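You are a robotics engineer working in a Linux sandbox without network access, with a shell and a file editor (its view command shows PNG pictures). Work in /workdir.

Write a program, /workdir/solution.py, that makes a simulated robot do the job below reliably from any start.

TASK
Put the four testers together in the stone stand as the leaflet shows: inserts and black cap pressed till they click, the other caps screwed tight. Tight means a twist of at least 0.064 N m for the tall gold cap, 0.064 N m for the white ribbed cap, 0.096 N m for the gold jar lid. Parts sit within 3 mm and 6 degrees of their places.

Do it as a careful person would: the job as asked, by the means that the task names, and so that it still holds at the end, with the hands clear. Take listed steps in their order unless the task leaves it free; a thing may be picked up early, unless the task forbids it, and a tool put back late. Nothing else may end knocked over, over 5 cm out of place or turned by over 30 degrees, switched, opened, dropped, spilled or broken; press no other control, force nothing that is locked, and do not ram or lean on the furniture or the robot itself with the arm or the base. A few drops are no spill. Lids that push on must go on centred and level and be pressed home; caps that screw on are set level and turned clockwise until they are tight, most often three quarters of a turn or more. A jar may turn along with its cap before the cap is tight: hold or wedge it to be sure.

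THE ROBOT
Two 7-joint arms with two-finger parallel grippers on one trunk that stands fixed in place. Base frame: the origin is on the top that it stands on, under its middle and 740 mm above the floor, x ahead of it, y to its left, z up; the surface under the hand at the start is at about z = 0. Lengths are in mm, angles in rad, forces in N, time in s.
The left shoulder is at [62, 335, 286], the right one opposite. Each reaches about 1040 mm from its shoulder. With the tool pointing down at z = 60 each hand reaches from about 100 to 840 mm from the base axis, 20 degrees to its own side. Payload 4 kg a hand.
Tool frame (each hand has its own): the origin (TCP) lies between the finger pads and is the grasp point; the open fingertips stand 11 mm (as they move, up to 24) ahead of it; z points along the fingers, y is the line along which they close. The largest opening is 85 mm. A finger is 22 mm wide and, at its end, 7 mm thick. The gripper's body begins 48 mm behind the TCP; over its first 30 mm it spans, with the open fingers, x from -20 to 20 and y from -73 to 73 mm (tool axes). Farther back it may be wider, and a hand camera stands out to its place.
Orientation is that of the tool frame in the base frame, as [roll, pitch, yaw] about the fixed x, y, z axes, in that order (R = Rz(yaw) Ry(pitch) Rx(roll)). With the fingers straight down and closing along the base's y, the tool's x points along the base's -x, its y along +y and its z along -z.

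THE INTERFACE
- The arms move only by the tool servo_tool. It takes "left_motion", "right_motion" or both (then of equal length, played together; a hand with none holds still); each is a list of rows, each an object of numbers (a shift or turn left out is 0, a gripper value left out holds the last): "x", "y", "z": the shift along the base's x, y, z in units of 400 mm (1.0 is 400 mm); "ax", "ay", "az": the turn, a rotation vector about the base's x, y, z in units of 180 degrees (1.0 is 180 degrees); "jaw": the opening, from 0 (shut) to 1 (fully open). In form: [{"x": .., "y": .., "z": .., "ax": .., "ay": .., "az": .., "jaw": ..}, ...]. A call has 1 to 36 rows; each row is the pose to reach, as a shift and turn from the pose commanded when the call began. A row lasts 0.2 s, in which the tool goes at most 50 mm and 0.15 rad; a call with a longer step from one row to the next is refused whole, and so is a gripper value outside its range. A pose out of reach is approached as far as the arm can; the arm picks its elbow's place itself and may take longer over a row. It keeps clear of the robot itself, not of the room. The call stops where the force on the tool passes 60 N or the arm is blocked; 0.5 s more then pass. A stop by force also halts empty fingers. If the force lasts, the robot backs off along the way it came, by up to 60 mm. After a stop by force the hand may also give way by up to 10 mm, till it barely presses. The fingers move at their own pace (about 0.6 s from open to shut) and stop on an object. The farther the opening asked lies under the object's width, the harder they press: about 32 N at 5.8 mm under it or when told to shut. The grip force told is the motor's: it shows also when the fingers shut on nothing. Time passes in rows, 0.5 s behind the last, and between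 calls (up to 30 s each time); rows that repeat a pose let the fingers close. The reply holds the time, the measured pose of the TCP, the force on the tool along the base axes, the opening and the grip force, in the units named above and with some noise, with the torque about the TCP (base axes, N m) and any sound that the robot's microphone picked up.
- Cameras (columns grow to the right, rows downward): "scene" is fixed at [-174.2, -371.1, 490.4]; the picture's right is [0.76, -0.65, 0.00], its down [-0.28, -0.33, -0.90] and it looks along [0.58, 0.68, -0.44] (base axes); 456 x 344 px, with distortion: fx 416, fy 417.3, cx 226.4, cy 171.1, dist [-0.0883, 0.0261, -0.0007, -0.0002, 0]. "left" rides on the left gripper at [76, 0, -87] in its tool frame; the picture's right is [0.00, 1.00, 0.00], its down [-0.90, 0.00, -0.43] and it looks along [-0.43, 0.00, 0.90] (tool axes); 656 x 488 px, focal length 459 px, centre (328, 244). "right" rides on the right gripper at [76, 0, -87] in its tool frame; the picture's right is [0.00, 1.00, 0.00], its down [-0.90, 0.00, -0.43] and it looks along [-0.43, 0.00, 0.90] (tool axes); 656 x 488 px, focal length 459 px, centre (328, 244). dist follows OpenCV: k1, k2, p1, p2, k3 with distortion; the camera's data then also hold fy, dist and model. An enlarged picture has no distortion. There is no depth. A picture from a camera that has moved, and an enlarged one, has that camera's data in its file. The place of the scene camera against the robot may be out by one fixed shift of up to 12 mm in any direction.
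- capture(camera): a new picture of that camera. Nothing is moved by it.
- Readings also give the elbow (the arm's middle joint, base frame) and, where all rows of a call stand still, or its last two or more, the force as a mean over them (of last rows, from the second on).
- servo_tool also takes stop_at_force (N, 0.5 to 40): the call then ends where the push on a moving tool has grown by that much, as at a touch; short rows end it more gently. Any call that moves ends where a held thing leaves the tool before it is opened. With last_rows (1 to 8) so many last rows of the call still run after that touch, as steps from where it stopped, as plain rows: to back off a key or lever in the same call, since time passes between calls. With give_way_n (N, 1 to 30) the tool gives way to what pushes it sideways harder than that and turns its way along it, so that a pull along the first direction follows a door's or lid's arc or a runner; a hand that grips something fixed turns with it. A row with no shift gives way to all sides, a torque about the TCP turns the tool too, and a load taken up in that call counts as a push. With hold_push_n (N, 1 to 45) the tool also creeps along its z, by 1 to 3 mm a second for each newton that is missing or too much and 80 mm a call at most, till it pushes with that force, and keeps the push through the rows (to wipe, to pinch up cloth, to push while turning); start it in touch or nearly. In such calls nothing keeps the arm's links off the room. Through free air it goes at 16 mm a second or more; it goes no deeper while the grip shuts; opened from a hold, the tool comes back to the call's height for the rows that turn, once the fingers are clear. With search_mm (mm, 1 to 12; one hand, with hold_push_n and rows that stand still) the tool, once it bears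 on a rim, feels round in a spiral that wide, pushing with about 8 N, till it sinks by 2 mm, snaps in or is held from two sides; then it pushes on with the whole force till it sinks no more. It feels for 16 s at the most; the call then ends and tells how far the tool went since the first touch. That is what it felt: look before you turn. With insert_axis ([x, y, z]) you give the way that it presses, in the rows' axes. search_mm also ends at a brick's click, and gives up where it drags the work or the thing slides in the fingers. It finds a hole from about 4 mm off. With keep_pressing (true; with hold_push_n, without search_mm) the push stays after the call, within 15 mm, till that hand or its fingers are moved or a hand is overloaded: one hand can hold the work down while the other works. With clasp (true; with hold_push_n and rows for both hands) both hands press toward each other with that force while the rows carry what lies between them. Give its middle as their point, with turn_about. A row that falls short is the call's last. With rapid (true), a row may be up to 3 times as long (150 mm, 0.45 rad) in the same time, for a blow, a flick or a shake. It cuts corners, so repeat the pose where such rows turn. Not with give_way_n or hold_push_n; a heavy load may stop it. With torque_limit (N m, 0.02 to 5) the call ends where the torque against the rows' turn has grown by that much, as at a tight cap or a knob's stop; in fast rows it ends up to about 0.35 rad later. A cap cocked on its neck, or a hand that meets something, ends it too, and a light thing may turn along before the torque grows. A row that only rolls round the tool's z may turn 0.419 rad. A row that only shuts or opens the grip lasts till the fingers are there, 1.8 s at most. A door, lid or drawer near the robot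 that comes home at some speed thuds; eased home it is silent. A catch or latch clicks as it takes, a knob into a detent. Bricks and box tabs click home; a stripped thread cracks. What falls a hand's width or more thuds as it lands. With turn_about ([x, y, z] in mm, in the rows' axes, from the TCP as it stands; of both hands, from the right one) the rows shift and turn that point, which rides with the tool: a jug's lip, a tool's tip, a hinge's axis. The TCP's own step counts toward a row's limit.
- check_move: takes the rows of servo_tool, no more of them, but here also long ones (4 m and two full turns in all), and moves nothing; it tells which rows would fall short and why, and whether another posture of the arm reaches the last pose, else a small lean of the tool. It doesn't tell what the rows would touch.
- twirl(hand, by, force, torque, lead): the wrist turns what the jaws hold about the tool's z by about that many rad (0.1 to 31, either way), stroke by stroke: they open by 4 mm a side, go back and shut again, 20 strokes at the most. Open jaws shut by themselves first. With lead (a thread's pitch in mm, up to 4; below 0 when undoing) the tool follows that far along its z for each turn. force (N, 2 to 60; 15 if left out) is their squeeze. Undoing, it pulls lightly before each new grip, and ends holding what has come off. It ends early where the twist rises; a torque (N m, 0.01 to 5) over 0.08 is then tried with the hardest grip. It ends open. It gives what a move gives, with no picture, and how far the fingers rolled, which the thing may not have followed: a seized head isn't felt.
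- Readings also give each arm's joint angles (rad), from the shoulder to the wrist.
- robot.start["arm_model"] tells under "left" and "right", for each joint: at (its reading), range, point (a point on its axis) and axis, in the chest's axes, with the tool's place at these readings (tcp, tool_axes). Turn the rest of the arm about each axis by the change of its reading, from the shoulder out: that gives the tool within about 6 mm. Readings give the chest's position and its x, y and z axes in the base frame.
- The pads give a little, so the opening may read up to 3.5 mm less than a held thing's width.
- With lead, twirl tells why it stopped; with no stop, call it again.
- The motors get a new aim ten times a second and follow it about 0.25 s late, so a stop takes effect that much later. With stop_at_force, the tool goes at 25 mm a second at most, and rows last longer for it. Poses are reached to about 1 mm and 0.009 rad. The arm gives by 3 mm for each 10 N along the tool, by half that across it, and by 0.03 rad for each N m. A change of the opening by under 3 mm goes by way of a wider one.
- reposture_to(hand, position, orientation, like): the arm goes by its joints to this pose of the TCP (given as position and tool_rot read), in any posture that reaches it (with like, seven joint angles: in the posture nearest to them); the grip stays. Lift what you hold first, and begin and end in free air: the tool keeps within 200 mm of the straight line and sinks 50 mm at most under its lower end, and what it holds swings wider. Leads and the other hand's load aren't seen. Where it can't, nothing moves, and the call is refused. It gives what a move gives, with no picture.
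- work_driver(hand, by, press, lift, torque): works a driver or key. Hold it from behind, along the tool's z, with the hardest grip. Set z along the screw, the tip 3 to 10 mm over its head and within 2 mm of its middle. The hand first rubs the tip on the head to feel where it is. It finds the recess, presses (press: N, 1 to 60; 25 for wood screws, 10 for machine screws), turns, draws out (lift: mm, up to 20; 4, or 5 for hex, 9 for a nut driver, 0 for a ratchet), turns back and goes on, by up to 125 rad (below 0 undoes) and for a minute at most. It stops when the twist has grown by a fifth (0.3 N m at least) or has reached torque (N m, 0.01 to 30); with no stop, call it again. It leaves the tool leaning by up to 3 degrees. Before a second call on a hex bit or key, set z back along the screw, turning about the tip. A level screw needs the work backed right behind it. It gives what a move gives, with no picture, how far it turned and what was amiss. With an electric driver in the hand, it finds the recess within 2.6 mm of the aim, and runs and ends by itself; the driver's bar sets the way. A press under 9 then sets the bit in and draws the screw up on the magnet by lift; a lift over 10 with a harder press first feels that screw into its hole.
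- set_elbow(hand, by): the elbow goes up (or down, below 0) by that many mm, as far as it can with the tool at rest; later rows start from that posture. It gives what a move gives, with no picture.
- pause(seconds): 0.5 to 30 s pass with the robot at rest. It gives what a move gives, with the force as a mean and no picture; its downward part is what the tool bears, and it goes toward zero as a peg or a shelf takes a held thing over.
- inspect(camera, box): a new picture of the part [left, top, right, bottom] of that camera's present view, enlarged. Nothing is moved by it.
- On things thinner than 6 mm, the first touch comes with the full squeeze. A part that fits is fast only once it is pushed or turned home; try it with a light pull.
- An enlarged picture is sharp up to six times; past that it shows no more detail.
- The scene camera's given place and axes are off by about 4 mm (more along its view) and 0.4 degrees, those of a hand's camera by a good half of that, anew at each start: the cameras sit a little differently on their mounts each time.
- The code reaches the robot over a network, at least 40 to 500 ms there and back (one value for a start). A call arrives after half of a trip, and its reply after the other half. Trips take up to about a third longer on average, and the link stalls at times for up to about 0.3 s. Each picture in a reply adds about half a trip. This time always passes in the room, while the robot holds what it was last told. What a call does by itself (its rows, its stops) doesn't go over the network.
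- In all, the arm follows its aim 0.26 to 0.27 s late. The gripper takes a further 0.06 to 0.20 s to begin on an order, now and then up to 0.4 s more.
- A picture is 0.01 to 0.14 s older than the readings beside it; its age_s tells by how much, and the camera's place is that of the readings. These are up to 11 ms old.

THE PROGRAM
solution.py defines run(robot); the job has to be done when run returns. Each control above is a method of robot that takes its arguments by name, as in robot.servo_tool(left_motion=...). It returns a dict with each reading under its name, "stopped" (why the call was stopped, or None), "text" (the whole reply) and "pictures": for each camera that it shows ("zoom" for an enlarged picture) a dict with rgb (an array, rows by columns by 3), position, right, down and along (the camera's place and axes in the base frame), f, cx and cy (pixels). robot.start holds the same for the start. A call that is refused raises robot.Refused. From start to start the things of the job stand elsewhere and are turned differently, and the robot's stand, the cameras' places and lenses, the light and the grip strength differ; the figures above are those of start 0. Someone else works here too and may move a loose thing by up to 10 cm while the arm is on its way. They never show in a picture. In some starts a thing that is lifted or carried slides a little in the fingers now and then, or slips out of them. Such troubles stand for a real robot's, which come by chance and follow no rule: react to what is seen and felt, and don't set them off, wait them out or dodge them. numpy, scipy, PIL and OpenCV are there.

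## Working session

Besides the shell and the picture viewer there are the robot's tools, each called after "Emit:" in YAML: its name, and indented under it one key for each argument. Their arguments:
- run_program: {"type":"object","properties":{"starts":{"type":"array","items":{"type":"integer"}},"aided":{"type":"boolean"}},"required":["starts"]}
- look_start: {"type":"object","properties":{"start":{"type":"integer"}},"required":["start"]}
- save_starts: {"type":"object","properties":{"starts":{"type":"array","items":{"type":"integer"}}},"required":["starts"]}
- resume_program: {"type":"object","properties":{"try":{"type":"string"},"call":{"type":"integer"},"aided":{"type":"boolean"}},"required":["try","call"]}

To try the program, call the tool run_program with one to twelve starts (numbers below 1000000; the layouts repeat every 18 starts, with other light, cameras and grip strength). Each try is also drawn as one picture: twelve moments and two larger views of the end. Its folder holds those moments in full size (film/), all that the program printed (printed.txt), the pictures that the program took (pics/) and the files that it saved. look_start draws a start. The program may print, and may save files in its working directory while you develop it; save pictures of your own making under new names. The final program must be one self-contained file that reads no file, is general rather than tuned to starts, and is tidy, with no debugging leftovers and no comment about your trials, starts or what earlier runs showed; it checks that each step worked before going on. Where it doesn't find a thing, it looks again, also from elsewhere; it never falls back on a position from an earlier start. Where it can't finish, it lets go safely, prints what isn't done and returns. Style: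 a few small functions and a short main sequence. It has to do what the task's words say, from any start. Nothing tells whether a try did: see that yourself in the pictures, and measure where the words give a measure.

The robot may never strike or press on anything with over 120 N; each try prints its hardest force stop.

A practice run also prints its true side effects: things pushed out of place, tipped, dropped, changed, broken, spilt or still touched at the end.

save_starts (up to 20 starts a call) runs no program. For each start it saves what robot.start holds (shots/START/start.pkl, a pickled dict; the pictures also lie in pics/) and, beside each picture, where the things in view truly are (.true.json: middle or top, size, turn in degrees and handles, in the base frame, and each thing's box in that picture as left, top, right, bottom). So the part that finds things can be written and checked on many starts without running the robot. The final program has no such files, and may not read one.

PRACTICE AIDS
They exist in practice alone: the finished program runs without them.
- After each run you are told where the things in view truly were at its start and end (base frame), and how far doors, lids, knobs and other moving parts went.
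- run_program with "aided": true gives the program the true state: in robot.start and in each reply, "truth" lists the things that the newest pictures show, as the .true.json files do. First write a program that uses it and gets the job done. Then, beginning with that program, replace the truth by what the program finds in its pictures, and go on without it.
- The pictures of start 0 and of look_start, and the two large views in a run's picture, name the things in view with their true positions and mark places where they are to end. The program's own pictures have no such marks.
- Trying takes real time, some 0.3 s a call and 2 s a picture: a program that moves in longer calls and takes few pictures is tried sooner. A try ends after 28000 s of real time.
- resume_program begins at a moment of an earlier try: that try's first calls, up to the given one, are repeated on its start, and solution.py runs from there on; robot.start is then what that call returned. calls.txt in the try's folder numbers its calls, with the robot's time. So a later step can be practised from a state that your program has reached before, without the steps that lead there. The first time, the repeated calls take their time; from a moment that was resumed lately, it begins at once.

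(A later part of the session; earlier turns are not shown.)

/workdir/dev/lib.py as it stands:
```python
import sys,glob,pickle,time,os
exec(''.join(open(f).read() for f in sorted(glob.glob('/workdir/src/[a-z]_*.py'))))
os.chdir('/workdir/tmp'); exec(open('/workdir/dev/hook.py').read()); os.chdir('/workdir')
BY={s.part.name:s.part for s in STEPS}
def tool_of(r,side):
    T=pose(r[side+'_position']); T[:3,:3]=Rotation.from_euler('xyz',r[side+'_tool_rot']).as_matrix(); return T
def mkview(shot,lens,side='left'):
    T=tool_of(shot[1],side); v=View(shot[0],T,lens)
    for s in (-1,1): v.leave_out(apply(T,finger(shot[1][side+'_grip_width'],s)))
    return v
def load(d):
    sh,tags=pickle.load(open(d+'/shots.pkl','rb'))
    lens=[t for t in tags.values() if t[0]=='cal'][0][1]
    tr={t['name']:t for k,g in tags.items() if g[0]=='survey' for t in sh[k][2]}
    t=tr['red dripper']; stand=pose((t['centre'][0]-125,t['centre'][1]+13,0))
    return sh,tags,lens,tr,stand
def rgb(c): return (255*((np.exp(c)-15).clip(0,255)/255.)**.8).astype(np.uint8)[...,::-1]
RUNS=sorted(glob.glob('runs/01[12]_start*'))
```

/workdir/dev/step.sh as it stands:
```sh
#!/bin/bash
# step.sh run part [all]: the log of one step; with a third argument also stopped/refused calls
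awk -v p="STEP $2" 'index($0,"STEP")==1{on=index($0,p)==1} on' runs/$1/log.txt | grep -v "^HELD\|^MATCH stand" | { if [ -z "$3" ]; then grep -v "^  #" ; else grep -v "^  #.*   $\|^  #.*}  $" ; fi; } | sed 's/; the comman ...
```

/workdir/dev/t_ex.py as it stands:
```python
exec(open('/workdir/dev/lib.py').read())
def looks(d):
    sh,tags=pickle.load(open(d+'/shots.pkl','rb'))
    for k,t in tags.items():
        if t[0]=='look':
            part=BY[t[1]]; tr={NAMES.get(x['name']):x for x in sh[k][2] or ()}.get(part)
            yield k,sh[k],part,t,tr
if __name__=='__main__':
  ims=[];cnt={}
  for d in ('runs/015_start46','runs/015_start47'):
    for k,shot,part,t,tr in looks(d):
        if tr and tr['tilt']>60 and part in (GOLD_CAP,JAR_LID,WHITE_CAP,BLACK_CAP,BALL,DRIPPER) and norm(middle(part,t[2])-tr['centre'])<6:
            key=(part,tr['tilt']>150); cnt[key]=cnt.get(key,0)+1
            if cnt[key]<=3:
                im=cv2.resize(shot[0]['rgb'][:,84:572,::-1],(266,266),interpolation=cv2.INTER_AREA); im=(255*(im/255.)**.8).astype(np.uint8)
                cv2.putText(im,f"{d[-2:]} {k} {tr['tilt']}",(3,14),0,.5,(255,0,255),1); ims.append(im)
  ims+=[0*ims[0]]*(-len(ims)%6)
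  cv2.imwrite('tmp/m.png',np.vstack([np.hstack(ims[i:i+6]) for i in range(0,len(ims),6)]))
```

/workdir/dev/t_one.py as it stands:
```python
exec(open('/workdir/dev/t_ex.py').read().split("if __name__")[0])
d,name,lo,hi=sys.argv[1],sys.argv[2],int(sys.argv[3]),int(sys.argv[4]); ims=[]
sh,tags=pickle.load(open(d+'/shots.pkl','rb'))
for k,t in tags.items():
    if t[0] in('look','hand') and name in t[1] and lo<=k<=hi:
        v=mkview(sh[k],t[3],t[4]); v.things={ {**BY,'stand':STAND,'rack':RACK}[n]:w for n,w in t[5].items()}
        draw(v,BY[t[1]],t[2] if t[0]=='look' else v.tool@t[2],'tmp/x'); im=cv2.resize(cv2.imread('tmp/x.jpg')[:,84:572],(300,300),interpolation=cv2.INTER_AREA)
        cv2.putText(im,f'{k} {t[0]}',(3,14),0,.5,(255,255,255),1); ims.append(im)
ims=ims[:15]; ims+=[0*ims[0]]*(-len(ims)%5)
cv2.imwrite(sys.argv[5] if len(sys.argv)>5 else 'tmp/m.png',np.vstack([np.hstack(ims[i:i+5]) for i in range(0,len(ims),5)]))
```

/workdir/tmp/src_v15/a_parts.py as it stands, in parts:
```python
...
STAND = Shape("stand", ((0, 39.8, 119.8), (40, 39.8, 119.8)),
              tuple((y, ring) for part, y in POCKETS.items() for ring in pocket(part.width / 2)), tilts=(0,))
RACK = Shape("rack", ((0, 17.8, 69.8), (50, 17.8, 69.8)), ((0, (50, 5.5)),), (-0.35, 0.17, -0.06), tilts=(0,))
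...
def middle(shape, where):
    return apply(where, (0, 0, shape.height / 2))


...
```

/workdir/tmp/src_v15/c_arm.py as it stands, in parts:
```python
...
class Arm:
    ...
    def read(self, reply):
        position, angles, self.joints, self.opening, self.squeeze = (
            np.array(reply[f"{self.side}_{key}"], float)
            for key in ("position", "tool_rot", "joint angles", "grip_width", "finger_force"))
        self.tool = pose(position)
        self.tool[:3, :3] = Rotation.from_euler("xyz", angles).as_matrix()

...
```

```bash
cd /workdir; grep -m1 "REFUSED" runs/026_start71/log.txt | cut -c60-; dev/step.sh 026_start71 "roll-on" x | head -40; dev/step.sh 026_start71 "red dr" x | head -22
```

```text
oved {'position': [558.627, 456.874, 250.0], 'orientation': [-3.142, -0.785, -2.175], 'like': [-0.458, 1.128, 0.0, 0.435, -0.456, 2.244, 2.469]} [-0.471, 0.653, -0.007, 1.201, -0.482, 1.534, 0.33]
STEP roll-on bottle 905.1
CARRY roll-on bottle left [276. 318.4 55.5] tilt=0 slopes 8 8
MATCH roll-on bottle 0.71 [353.4 133. 31.5] tilt=0 ([354.0, 132.0, 32.0], -133.0, 0, [0.0, 63.0])
DROP roll-on bottle [358.14 159.15 91.62]
TROUBLE carry dropped
FIND roll-on bottle
SIGHT roll-on bottle 0.39 [274.5 281.9 71.5] tilt=180 | 0.28 [356.4 107.6 11. ] tilt=90 | 0.22 [354.6 122. 11. ] tilt=90
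MATCH roll-on bottle 0.25 [290.9 276.4 71.5] tilt=180 ([356.0, 108.0, 15.0], 179.0, 89, [-1.0, 31.0])
EXAMINE roll-on bottle [274.5 281.9 71.5] tilt=180 False
MATCH roll-on bottle 0.25 [358.5 106. 11. ] tilt=90 ([356.0, 108.0, 15.0], 179.0, 89, [-1.0, 31.0])
EXAMINE roll-on bottle [356.4 107.6 11. ] tilt=90 False
MATCH roll-on bottle 0.28 [355.4 108.7 11. ] tilt=90 ([356.0, 108.0, 15.0], 179.0, 89, [-1.0, 31.0])
EXAMINE roll-on bottle [354.6 122. 11. ] tilt=90 False
SIGHT roll-on bottle 0.32 [355. 107.6 11. ] tilt=90 | 0.29 [669.9 40.8 31.5] tilt=180 | 0.18 [355.1 122.4 11. ] tilt=90
MATCH roll-on bottle 0.18 [353.9 122.3 31.5] tilt=180 ([356.0, 108.0, 15.0], 179.0, 89, [-1.0, 31.0])
EXAMINE roll-on bottle [355. 107.6 11. ] tilt=90 False
MATCH roll-on bottle 0.29 [355.3 108.5 11. ] tilt=90 ([356.0, 108.0, 15.0], 179.0, 89, [-1.0, 31.0])
EXAMINE roll-on bottle [355.1 122.4 11. ] tilt=90 False
SIGHT roll-on bottle 0.65 [278.4 321.6 71.5] tilt=180 | 0.42 [277.1 321.3 71.5] tilt=0 | 0.30 [277.7 299.9 51. ] tilt=90
MATCH roll-on bottle 0.20 [271.6 311.8 71.5] tilt=180 ([356.0, 108.0, 15.0], 179.0, 89, [-1.0, 31.0])
EXAMINE roll-on bottle [278.4 321.6 71.5] tilt=180 False
MATCH roll-on bottle 0.34 [262.5 298.8 51. ] tilt=90 ([356.0, 108.0, 15.0], 179.0, 89, [-1.0, 31.0])
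EXAMINE roll-on bottle [277.7 299.9 51. ] tilt=90 False
MATCH roll-on bottle 0.26 [354.4 104.4 11. ] tilt=90 ([356.0, 108.0, 15.0], 179.0, 89, [-1.0, 31.0])
EXAMINE roll-on bottle [356.3 107.1 11. ] tilt=90 False
MATCH roll-on bottle 0.39 [270.7 220.6 51. ] tilt=90 ([356.0, 108.0, 15.0], 179.0, 89, [-1.0, 31.0])
EXAMINE roll-on bottle [277.1 231.6 71.5] tilt=180 False
EXAMINE roll-on bottle [648. 142. 11.] tilt=90 False
MATCH roll-on bottle 0.48 [269.9 225.1 51. ] tilt=90 ([356.0, 108.0, 15.0], 179.0, 89, [-1.0, 31.0])
EXAMINE roll-on bottle [270. 223.6 51. ] tilt=90 True
FETCH roll-on bottle
MATCH roll-on bottle 0.45 [269.8 227. 51. ] tilt=90 ([356.0, 108.0, 15.0], 179.0, 89, [-1.0, 31.0])
PUTBACK roll-on bottle
 #539 l servo_ 12 t=1297.6 p=[468.6, 125.5, 44.8] F=[0.5, 0.1, -0.5] Tz=0.01 yaw=-2.343 w=30.0 g=31.0 {'stop_at_force': 4} stopped in row 3 (left hand): FORCE 
TROUBLE fetch_out no grasp fits it as it lies
FIND roll-on bottle
SIGHT roll-on bottle 0.44 [354.3 108.4 11. ] tilt=90 | 0.37 [354.7 122.1 11. ] tilt=90 | 0.27 [787.7 36.3 11. ] tilt=90
MATCH roll-on bottle 0.17 [352.2 124.7 31.5] tilt=180 ([356.0, 108.0, 15.0], 179.0, 89, [-1.0, 31.0])
EXAMINE roll-on bottle [354.3 108.4 11. ] tilt=90 False
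MATCH roll-on bottle 0.22 [357.2 124.4 11. ] tilt=90 ([356.0, 108.0, 15.0], 179.0, 89, [-1.0, 31.0])
STEP red dripper 1677.0
CARRY red dripper left [276. 206.4 79.1] tilt=0 slopes 0 0
MATCH red dripper 0.85 [401.1 217.1 53.1] tilt=0 ([401.0, 217.0, 53.0], -90.0, 0, [43.0, 63.0])
LIKE 0.39
TROUBLE insert it met nothing
PUTBACK red dripper
 #733 l servo_ 12 t=1739.9 p=[471.9, 118.8, 64.2] F=[-0.4, 0.7, 2.6] Tz=0.01 yaw=-2.878 w=12.0 g=30.4 {'stop_at_force': 4} stopped in row 1 (left hand): FORCE 
 #734 l servo_ 9 t=1741.1 p=[471.3, 119.2, 64.4] F=[0.6, -1.1, 1.9] Tz=0.0 yaw=-2.88 w=12.0 g=30.3 {'stop_at_force': 4} stopped in row 2 (left hand): FORCE 
FIND red dripper
SIGHT red dripper 0.43 [496.5 83.9 7.9] tilt=68 | 0.40 [495.8 84.8 10.2] tilt=180 | 0.37 [495.2 84.5 10.2] tilt=0
MATCH red dripper 0.50 [496.7 84.4 7.9] tilt=68 ([497.0, 84.0, 8.0], -144.0, 67, [-3.0, 19.0])
EXAMINE red dripper [496.5 83.9 7.9] tilt=68 True
CARRY red dripper left [276. 206.4 79.1] tilt=0 slopes 33 35
MATCH red dripper 0.78 [496.5 83.7 7.9] tilt=68 ([497.0, 84.0, 8.0], -144.0, 67, [-3.0, 19.0])
LIKE 0.45
TROUBLE insert it met nothing
PUTBACK red dripper
 #777 l servo_ 12 t=1836.8 p=[462.2, 114.3, 54.6] F=[-1.3, -0.7, 2.3] Tz=-0.01 yaw=0.604 w=12.0 g=30.6 {'stop_at_force': 4} stopped in row 2 (left hand): FORCE 
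 #778 l servo_ 7 t=1838.0 p=[462.7, 114.8, 54.6] F=[-0.4, 0.2, 0.8] Tz=-0.01 yaw=0.604 w=12.0 g=30.7 {'stop_at_force': 4} stopped in row 2 (left hand): FORCE 
FIND red dripper
SIGHT red dripper 0.51 [436.5 95.7 10.1] tilt=180 | 0.47 [437.1 95.9 10.2] tilt=0 | 0.25 [437.4 99.5 8.6] tilt=139
MATCH red dripper 0.78 [436.7 95.4 10.2] tilt=180 ([437.0, 96.0, 10.0], -58.0, 180, [0.0, 20.0])
```

```bash
cd /workdir; export OMP_NUM_THREADS=1; W=135 dev/step.sh 026_start72 "oil" x | grep -v "^SIGHT" | head -20;  W=135 dev/step.sh 026_start72 "spray b" x | head -12;  python dev/t_one.py runs/026_start71 roll-on 365 420 tmp/m1.png; python dev/t_one.py runs/026_start72 "spray b" 175 230 tmp/m2.png; python -c "
import cv2,numpy as np
cv2.imwrite('tmp/m.png',np.vstack([cv2.imread('tmp/m1.png')[:300],cv2.imread('tmp/m2.png')[:300]]))"
```

```text
STEP oil bottle 176.6
CARRY oil bottle left [275.7 206. 49.5] tilt=0 slopes 25 25
MATCH oil bottle 0.64 [149.1 205.6 25.5] tilt=0 ([150.0, 205.0, 26.0], 65.0, 0, [0.0, 51.0])
DROP oil bottle [164.78 208.45 85.48]
TROUBLE carry dropped
FIND oil bottle
MATCH oil bottle 0.66 [158. 206.8 25.5] tilt=0 ([158.0, 207.0, 26.0], 64.0, 0, [0.0, 51.0])
EXAMINE oil bottle [158.4 207.6 25.5] tilt=0 True
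CARRY oil bottle left [275.7 206. 49.5] tilt=0 slopes 25 25
MATCH oil bottle 0.66 [157.4 207.4 25.5] tilt=0 ([158.0, 207.0, 26.0], 64.0, 0, [0.0, 51.0])
TROUBLE squeeze the fingers didn't get hold of it
FIND oil bottle
MATCH oil bottle 0.61 [173.8 280.4 25.5] tilt=0 ([174.0, 280.0, 26.0], 62.0, 0, [0.0, 51.0])
EXAMINE oil bottle [174.5 280.9 25.5] tilt=0 True
CARRY oil bottle left [275.7 206. 49.5] tilt=0 slopes 25 25
MATCH oil bottle 0.65 [173.3 280.4 25.5] tilt=0 ([174.0, 280.0, 26.0], 62.0, 0, [0.0, 51.0])
LIKE 0.53
 #157 l servo_ 11 t=364.6 p=[275.4, 199.0, 70.3] F=[-0.1, 0.9, 1.2] Tz=-0.05 yaw=-1.566 w=29.9 g=20.7 {'stop_at_force': 6} stopped in r
MATCH oil bottle 0.68 [275.9 206.7 49.5] tilt=0 ([276.0, 206.0, 50.0], 0.0, 0, [24.0, 75.0])
DONE oil bottle False 0.0
STEP spray bottle 367.8
CARRY spray bottle left [275.8 262. 57.3] tilt=0 slopes 16 16
MATCH spray bottle 0.70 [471.9 328.9 33.2] tilt=0 ([472.0, 330.0, 34.0], -90.0, 0, [0.0, 67.0])
DROP spray bottle [380.84 291.13 166.03]
TROUBLE carry dropped
FIND spray bottle
SIGHT spray bottle 0.43 [338. 248.7 13. ] tilt=90 | 0.22 [331.3 236.6 13. ] tilt=90 | 0.21 [278.6 238.4 53. ] tilt=90
MATCH spray bottle 0.26 [327.1 231.9 33.3] tilt=180 ([333.0, 249.0, 18.0], -1.0, 89, [-1.0, 36.0])
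EXAMINE spray bottle [338. 248.7 13. ] tilt=90 False
MATCH spray bottle 0.22 [325.6 253.9 33.2] tilt=180 ([333.0, 249.0, 18.0], -1.0, 89, [-1.0, 36.0])
EXAMINE spray bottle [331.3 236.6 13. ] tilt=90 False
MATCH spray bottle 0.19 [284.3 253.6 73.3] tilt=180 ([333.0, 249.0, 18.0], -1.0, 89, [-1.0, 36.0])
```

View /workdir/tmp/m.png

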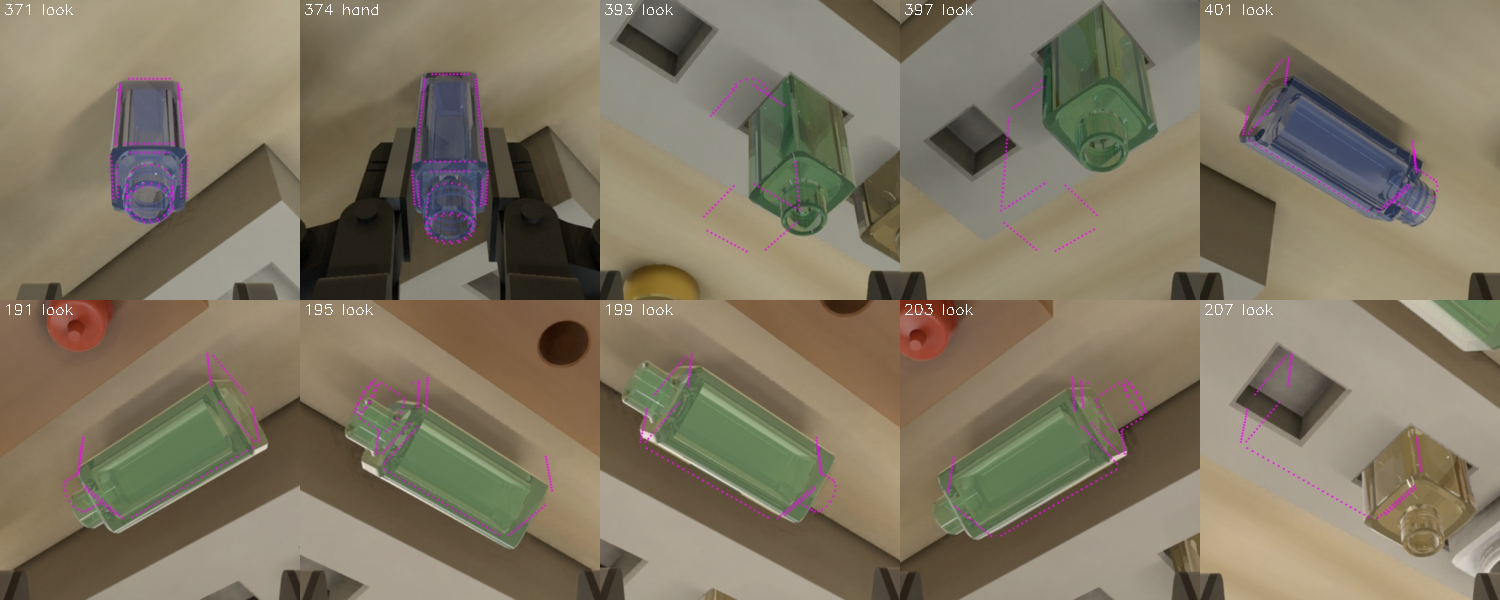

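```bash
cd /workdir; for f in runs/0*/log.txt; do awk -v f=$f '/^STEP/{s=$2" "$3} /left the tool/&&/^  #/{print substr(f,6,11), s, $3,$4,$6,$7,$8}' $f; done | head -30; echo; W=150 dev/step.sh 026_start73 "spray pump" x | grep -v "^SIGHT\|^FIND\|^EXAM" | head -16; W=150 dev/step.sh 026_start73 "roller" x | grep -v "^SIGHT\|^FIND\|^EXAM" | head -10;  W=150 dev/step.sh 026_start73 "oil" x | grep -v "^SIGHT\|^FIND\|^EXAM" | head -14
```

```text
012_start22 red dripper repost 0 p=[165.4, -67.5, 194.1]
014_start45 spray pump servo_ 5 p=[431.3, 80.1, 250.6]
015_start47 roller ball servo_ 4 p=[617.8, 26.3, 173.7]
016_start49 roller ball servo_ 6 p=[617.6, 51.1, 157.3]
016_start50 inner lid servo_ 7 p=[269.8, -54.0, 91.6]
017_start49 red dripper servo_ 7 p=[340.1, 229.7, 87.8]
017_start50 roller ball servo_ 12 p=[365.9, -30.8, 47.1]
018_start39 roller ball repost 0 p=[136.4, 632.2, 182.6]
018_start39 roller ball servo_ 3 p=[164.9, 675.2, 87.2]
019_start55 cream jar servo_ 7 p=[213.4, 307.2, 102.9]
019_start58 red dripper repost 0 p=[356.4, 0.3, 201.4]
024_start68 cream jar servo_ 7 p=[377.9, 393.5, 93.3]
024_start78 gold jar servo_ 7 p=[153.3, -58.7, 88.1]
026_start76 spray pump repost 0 p=[384.6, 330.9, 168.3]

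STEP spray pump 704.0
CARRY spray pump left [275.8 162.2 73.8] tilt=0 slopes 56 35
MATCH spray pump 0.67 [ 79.4 131. 9.6] tilt=90 ([80.0, 131.0, 10.0], 72.0, 90, [0.0, 20.0])
DROP spray pump [ 72.03 137.6 68.64]
TROUBLE carry dropped
MATCH spray pump 0.69 [199.8 124.3 9.6] tilt=90 ([200.0, 124.0, 9.0], 86.0, 90, [-2.0, 21.0])
FETCH spray pump
MATCH spray pump 0.75 [199.9 124.1 9.6] tilt=90 ([200.0, 124.0, 9.0], 86.0, 90, [-2.0, 21.0])
PUTBACK spray pump
 #376 l servo_ 12 t=843.1 p=[467.3, 324.4, 28.4] F=[-0.1, 0.4, 0.6] Tz=0.0 yaw=2.089 w=43.5 g=32.5 {'stop_at_force': 4} stopped in row 9 (left hand): 
TROUBLE fetch_out no grasp fits it as it lies
MATCH spray pump 0.60 [461.2 311.9 9.6] tilt=90 ([461.0, 312.0, 9.0], 31.0, 90, [-2.0, 21.0])
CARRY spray pump left [150. -60. 9.6] tilt=90 slopes 5 5
MATCH spray pump 0.80 [461.5 311.8 9.6] tilt=90 ([461.0, 312.0, 9.0], 31.0, 90, [-2.0, 21.0])
 #405 l servo_ 20 t=913.5 p=[450.7, 329.4, 55.1] F=[0.1, 0.2, 1.2] Tz=0.04 yaw=-1.026 w=29.1 g=0.0 {'stop_at_force': 5} stopped in row 16 (left hand):
TROUBLE close_in the fingers met something
STEP roller ball 1178.0
CARRY roller ball left [275.6 218.2 91.7] tilt=0 slopes 0 0
MATCH roller ball 0.78 [400.8 213.2 53.6] tilt=0 ([401.0, 213.0, 54.0], -90.0, 0, [43.0, 64.0])
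DROP roller ball [425.75 192.8 114.19]
TROUBLE carry dropped
MATCH roller ball 0.39 [393.6 294.8 10.6] tilt=180 ([392.0, 296.0, 8.0], 126.0, 180, [-3.0, 18.0])
CARRY roller ball left [450. 340. 7.1] tilt=96 slopes 45 39
MATCH roller ball 0.66 [392.9 295.2 10.6] tilt=180 ([392.0, 296.0, 8.0], 126.0, 180, [-3.0, 18.0])
 #549 l servo_ 20 t=1286.9 p=[407.5, 270.6, 43.7] F=[0.2, 0.5, 2.3] Tz=-0.03 yaw=2.094 w=22.8 g=0.2 {'stop_at_force': 5} stopped in row 18 (left hand)
TROUBLE close_in the fingers met something
STEP oil bottle 146.5
CARRY oil bottle left [275.9 106.2 49.5] tilt=0 slopes 8 8
MATCH oil bottle 0.75 [450.1 244.2 25.5] tilt=0 ([450.0, 245.0, 26.0], -17.0, 0, [0.0, 51.0])
 #82 l servo_ 3 t=166.6 p=[463.3, 223.0, 189.8] F=[-0.6, -0.4, 0.0] Tz=-0.05 yaw=1.286 w=55.0 g=0.1 {'heard': 'thud'}
DROP oil bottle [467.65 220.74 170.01]
TROUBLE carry dropped
MATCH oil bottle 0.56 [490.7 304.2 15. ] tilt=90 ([491.0, 305.0, 15.0], -145.0, 90, [0.0, 30.0])
CARRY oil bottle left [150. -60. 15.] tilt=90 slopes 5 5
MATCH oil bottle 0.42 [491.5 305.3 15. ] tilt=90 ([491.0, 305.0, 15.0], -145.0, 90, [0.0, 30.0])
TROUBLE look_at it isn't where it should be
MATCH oil bottle 0.45 [492.1 304.6 15. ] tilt=90 ([491.0, 305.0, 15.0], -145.0, 90, [0.0, 30.0])
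CARRY oil bottle left [150. -60. 15.] tilt=90 slopes 5 5
MATCH oil bottle 0.41 [490.8 304.9 15. ] tilt=90 ([491.0, 305.0, 15.0], -145.0, 90, [0.0, 30.0])
TROUBLE look_at it isn't where it should be
```

```bash
cd /workdir; W=165 dev/step.sh 026_start76 "red" x | grep -v "^SIGHT\|^FIND\|^EXAM" | head -22; W=165 dev/step.sh 026_start76 "gold jar" x | grep -v "^SIGHT\|^FIND\|^EXAM" | head -24; grep "MATCH stand" runs/026_start76/log.txt | awk '{print $3}' | tr '\n' ' '
```

```text
STEP red dripper 284.5
CARRY red dripper left [275.9 156.1 79.1] tilt=0 slopes 0 0
MATCH red dripper 0.82 [400.8 167.1 53.2] tilt=0 ([401.0, 167.0, 53.0], -90.0, 0, [43.0, 63.0])
DROP red dripper [408.64 145.19 115.34]
TROUBLE carry dropped
MATCH red dripper 0.63 [337. 134.9 10.2] tilt=180 ([337.0, 135.0, 10.0], -83.0, 180, [0.0, 20.0])
CARRY red dripper left [370. -60. 7.1] tilt=100 slopes 45 35
MATCH red dripper 0.84 [336.8 135.4 10.2] tilt=180 ([337.0, 135.0, 10.0], -83.0, 180, [0.0, 20.0])
 #189 l servo_ 20 t=390.7 p=[382.2, 147.8, 61.5] F=[-1.1, -0.5, -0.5] Tz=0.06 yaw=-2.871 w=23.1 g=0.2 {'stop_at_force': 5} stopped in row 12 (left hand): FORCE 
TROUBLE close_in the fingers met something
MATCH red dripper 0.60 [336.3 135.4 10.1] tilt=180 ([337.0, 135.0, 10.0], -83.0, 180, [0.0, 20.0])
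CARRY red dripper left [370. -60. 7.1] tilt=100 slopes 45 35
MATCH red dripper 0.82 [336.7 135.5 10.1] tilt=180 ([337.0, 135.0, 10.0], -83.0, 180, [0.0, 20.0])
 #215 l servo_ 19 t=477.2 p=[382.5, 147.2, 61.8] F=[0.2, 0.1, 0.3] Tz=0.0 yaw=-2.878 w=23.1 g=0.1 {'stop_at_force': 5} stopped in row 11 (left hand): FORCE 
TROUBLE close_in the fingers met something
MATCH red dripper 0.60 [336.4 135.6 10.1] tilt=180 ([337.0, 135.0, 10.0], -83.0, 180, [0.0, 20.0])
CARRY red dripper left [370. -60. 7.1] tilt=100 slopes 45 35
MATCH red dripper -0.04 [329.5 128.4 10.1] tilt=180 ([337.0, 135.0, 10.0], -83.0, 180, [0.0, 20.0])
TROUBLE look_at it isn't where it should be
MATCH red dripper 0.65 [336.8 135.1 10.1] tilt=180 ([337.0, 135.0, 10.0], -83.0, 180, [0.0, 20.0])
CARRY red dripper left [370. -60. 7.1] tilt=100 slopes 45 35
MATCH red dripper -0.03 [329.8 127.7 10.1] tilt=180 ([337.0, 135.0, 10.0], -83.0, 180, [0.0, 20.0])
STEP gold jar lid 1620.7
CARRY gold jar lid left [271.7 102.5 66.2] tilt=0 slopes 0 0
MATCH gold jar lid 0.90 [244.2 -28.2 10.5] tilt=0 ([244.0, -28.0, 11.0], -60.0, 0, [0.0, 21.0])
DROP gold jar lid [235.53 -35.34 70.44]
TROUBLE carry dropped
MATCH gold jar lid 0.56 [210.5 -81.9 10.5] tilt=0 ([211.0, -82.0, 11.0], 1.0, 180, [0.0, 21.0])
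CARRY gold jar lid left [271.7 102.5 66.2] tilt=0 slopes 8 8
MATCH gold jar lid 0.61 [210.3 -82.7 10.5] tilt=0 ([211.0, -82.0, 11.0], 1.0, 180, [0.0, 21.0])
 #673 l servo_ 19 t=1710.7 p=[207.1, -84.0, 42.2] F=[-0.2, 1.8, 2.0] Tz=0.01 yaw=0.26 w=51.7 g=0.0 {'stop_at_force': 5} stopped in row 19 (left hand): FORCE 
TROUBLE close_in the fingers met something
MATCH gold jar lid 0.64 [ 214.3 -132.9 10.5] tilt=180 ([215.0, -133.0, 11.0], 0.0, 180, [0.0, 21.0])
CARRY gold jar lid right [150. -60. 20.8] tilt=90 slopes 45 47
MATCH gold jar lid 0.60 [ 216.3 -137. 10.5] tilt=180 ([215.0, -133.0, 11.0], 0.0, 180, [0.0, 21.0])
 #711 r servo_ 12 t=1835.5 p=[152.9, -45.5, 31.4] F=[0.3, 0.0, 0.6] Tz=0.03 yaw=-1.316 w=41.6 g=38.6 {'stop_at_force': 3} stopped in row 10 (right hand): FORCE 
MATCH gold jar lid 0.75 [150.8 -57.7 20.8] tilt=90 ([150.0, -60.0, 20.0], 180.0, 90, [-5.0, 46.0])
CARRY gold jar lid left [450. 380. 20.8] tilt=90 slopes 5 5
 #715 r servo_ 7 t=1860.4 p=[170.9, 20.7, 270.0] F=[1.4, 0.1, 0.9] Tz=0.01 yaw=-1.319 w=51.5 g=0.0 {'right hand out of reach, approached as far as the arm can': 'row
 #716 reposture_to REFUSED it found no way there; nothing moved {'position': [317.656, -130.254, 396.933], 'orientation': [2.902, -0.495, -1.959], 'like': [0.676, 0.
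 #717 reposture_to REFUSED it found no way there; nothing moved {'position': [259.326, -43.145, 365.678], 'orientation': [2.843, -0.623, -1.643], 'like': [0.982, 0.5
 #718 reposture_to REFUSED it found no way there; nothing moved {'position': [218.013, -7.094, 348.354], 'orientation': [2.812, -0.687, -1.481], 'like': [1.135, 0.66
 #719 reposture_to REFUSED it found no way there; nothing moved {'position': [194.732, 8.339, 339.301], 'orientation': [2.796, -0.719, -1.398], 'like': [1.211, 0.703
TROUBLE close_in reposture_to was refused: it found no way there; nothing moved
 #723 reposture_to REFUSED it found no way there; nothing moved {'position': [317.656, -130.254, 396.933], 'orientation': [2.902, -0.495, -1.959], 'like': [0.676, 0.
 #724 reposture_to REFUSED it found no way there; nothing moved {'position': [259.326, -43.145, 365.678], 'orientation': [2.843, -0.623, -1.643], 'like': [0.982, 0.5
0.82 0.79 0.80 0.84 0.84 0.82 0.80 0.81 0.84 0.81 0.81 0.10 0.73 0.39 0.26 0.32 0.31 0.37 0.29 0.24 0.25 0.24 0.39 0.27 0.23 0.21 0.26 0.15 0.18 0.15 0.24 0.23 0.18 0.22 0.20 0.21 0.20 0.68 0.72 
```

```bash
cd /workdir; export OMP_NUM_THREADS=1; awk '/MATCH stand 0.10/{print NR}' runs/026_start76/log.txt; n=$(awk '/MATCH stand 0.10/{print NR}' runs/026_start76/log.txt); sed -n "$((n-22)),$((n+8))p" runs/026_start76/log.txt | sed 's/  */ /g' | cut -c1-150; python - <<'E'
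exec(open('/workdir/dev/lib.py').read())
sh,tags=pickle.load(open('runs/026_start73/shots.pkl','rb'))
ks=[k for k,t in tags.items() if t[0]=='over' and 378<k<392][:4]; print(ks)
print({n:middle({**BY,'stand':STAND,'rack':RACK}[n],w).round() for n,w in tags[ks[0]][4].items()})
cv2.imwrite('tmp/m.png',np.vstack([np.hstack([cv2.resize(sh[k][0]['rgb'][...,::-1],(492,366)) for k in ks[i:i+2]]) for i in (0,2)]))
E
```

```text
559
FETCH spray pump
 #525 l servo_ 3 t=1389.8 p=[369.2, 256.9, 190.4] F=[-0.1, 0.0, -0.4] Tz=0.06 yaw=0.14 w=0.1 g=30.0 
 #526 l repost 0 t=1391.7 p=[337.5, 254.6, 190.0] F=[0.2, -0.3, 0.0] Tz=0.02 yaw=-0.004 w=0.1 g=29.3 
 #527 l servo_ 3 t=1393.0 p=[337.6, 257.0, 120.3] F=[0.4, 0.1, -0.1] Tz=-0.01 yaw=-0.004 w=0.1 g=30.3 
 #528 l servo_ 1 t=1394.6 p=[337.5, 257.0, 120.7] F=[0.2, 0.3, -0.6] Tz=-0.03 yaw=-0.004 w=77.8 g=0.1 
MATCH spray pump 0.81 [338.3 254.4 9.6] tilt=90 ([338.0, 255.0, 9.0], 149.0, 90, [-2.0, 21.0])
 #530 l servo_ 20 t=1399.9 p=[338.1, 254.7, 26.9] F=[-0.3, 0.3, -0.9] Tz=0.0 yaw=-0.002 w=77.9 g=0.2 {'stop_at_force': 5} 
 #531 l servo_ 1 t=1402.0 p=[342.7, 253.8, 28.3] F=[6.3, -1.8, -0.3] Tz=0.17 yaw=0.0 w=21.9 g=38.6 
PUTBACK spray pump
 #532 l servo_ 7 t=1404.2 p=[337.7, 254.1, 86.0] F=[-0.6, -0.2, 0.2] Tz=0.02 yaw=-0.007 w=21.9 g=37.9 
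 #533 l servo_ 3 t=1405.5 p=[339.4, 254.3, 190.0] F=[-0.3, 0.0, 1.0] Tz=-0.03 yaw=-0.007 w=21.9 g=38.1 
 #534 l repost 0 t=1414.3 p=[446.8, 377.6, 189.7] F=[0.1, 0.0, -0.2] Tz=-0.02 yaw=-2.347 w=21.9 g=37.5 
 #535 l servo_ 6 t=1417.0 p=[447.1, 378.9, 51.1] F=[0.0, 0.6, -0.1] Tz=-0.01 yaw=-2.347 w=21.9 g=37.9 
 #536 l servo_ 12 t=1418.9 p=[445.6, 377.1, 39.0] F=[-0.4, -0.4, 0.3] Tz=0.02 yaw=-2.347 w=21.9 g=38.1 {'stop_at_force': 4} stopped in row 6 (left han
 #537 l servo_ 1 t=1420.0 p=[446.7, 377.5, 38.8] F=[0.5, -0.1, 0.9] Tz=0.01 yaw=-2.347 w=31.4 g=0.0 
 #538 l servo_ 4 t=1422.4 p=[447.5, 378.9, 133.0] F=[-0.7, 0.2, -0.8] Tz=-0.01 yaw=-2.347 w=31.4 g=0.1 
TROUBLE fetch_out no grasp fits it as it lies
 #539 l servo_ 5 t=1424.1 p=[446.8, 378.6, 199.2] F=[-0.5, -0.2, 0.1] Tz=-0.06 yaw=-2.347 w=31.4 g=0.0 
 #540 r servo_ 1 t=1425.0 p=[240.2, -439.8, 470.1] F=[0.4, 0.1, -0.7] Tz=-0.02 yaw=1.058 w=85.6 g=0.1 
FIND spray pump
 #541 l servo_ 4 t=1426.8 p=[445.9, 378.4, 318.6] F=[-0.8, 0.5, -0.2] Tz=0.01 yaw=-2.347 w=31.4 g=0.0 
 #542 l repost 0 t=1428.9 p=[287.6, 210.3, 317.9] F=[-0.3, -0.1, 0.1] Tz=0.0 yaw=-1.962 w=31.4 g=0.1 
MATCH stand 0.10 [275.9 180.1 20. ] tilt=0 None
 #544 l repost 0 t=1431.8 p=[207.5, 129.9, 317.4] F=[0.5, 0.6, 0.9] Tz=0.02 yaw=-1.962 w=31.4 g=0.0 
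 #546 l repost 0 t=1435.7 p=[218.0, 283.4, 317.7] F=[0.2, -0.4, -0.1] Tz=-0.01 yaw=-2.356 w=31.4 g=0.0 
 #548 l repost 0 t=1438.4 p=[367.8, 290.7, 317.4] F=[-0.1, -0.8, 0.1] Tz=-0.01 yaw=-1.958 w=31.4 g=0.1 
 #550 l repost 0 t=1441.2 p=[367.6, 130.0, 317.6] F=[-0.3, 0.0, -0.2] Tz=0.0 yaw=-1.962 w=31.4 g=0.0 
MATCH stand 0.73 [266. 182.3 20. ] tilt=0 None
MATCH stand 0.39 [269.2 137.5 20. ] tilt=0 None
MATCH stand 0.26 [278.4 181. 20. ] tilt=0 None
MATCH stand 0.32 [191.9 97. 20. ] tilt=0 None
[384, 386, 388, 390]
{'stand': array([276., 130.,  20.]), 'rack': array([401., 164.,  25.]), 'black cap': array([189., 150.,  15.]), 'gold jar lid': array([317., -76.,  11.]), 'white ribbed cap': array([198.,  57.,  14.]), 'tall gold cap': array([398.,  54.,  15.]), 'roller ball': array([401., 212.,  54.]), 'cream jar': array([276.,  50.,  42.]), 'oil bottle': array([276., 106.,  49.]), 'spray bottle': array([276., 162.,  57.]), 'roll-on bottle': array([276., 218.,  56.]), 'inner lid': array([276.,  50.,  65.]), 'red dripper': array([276., 106.,  79.])}
```

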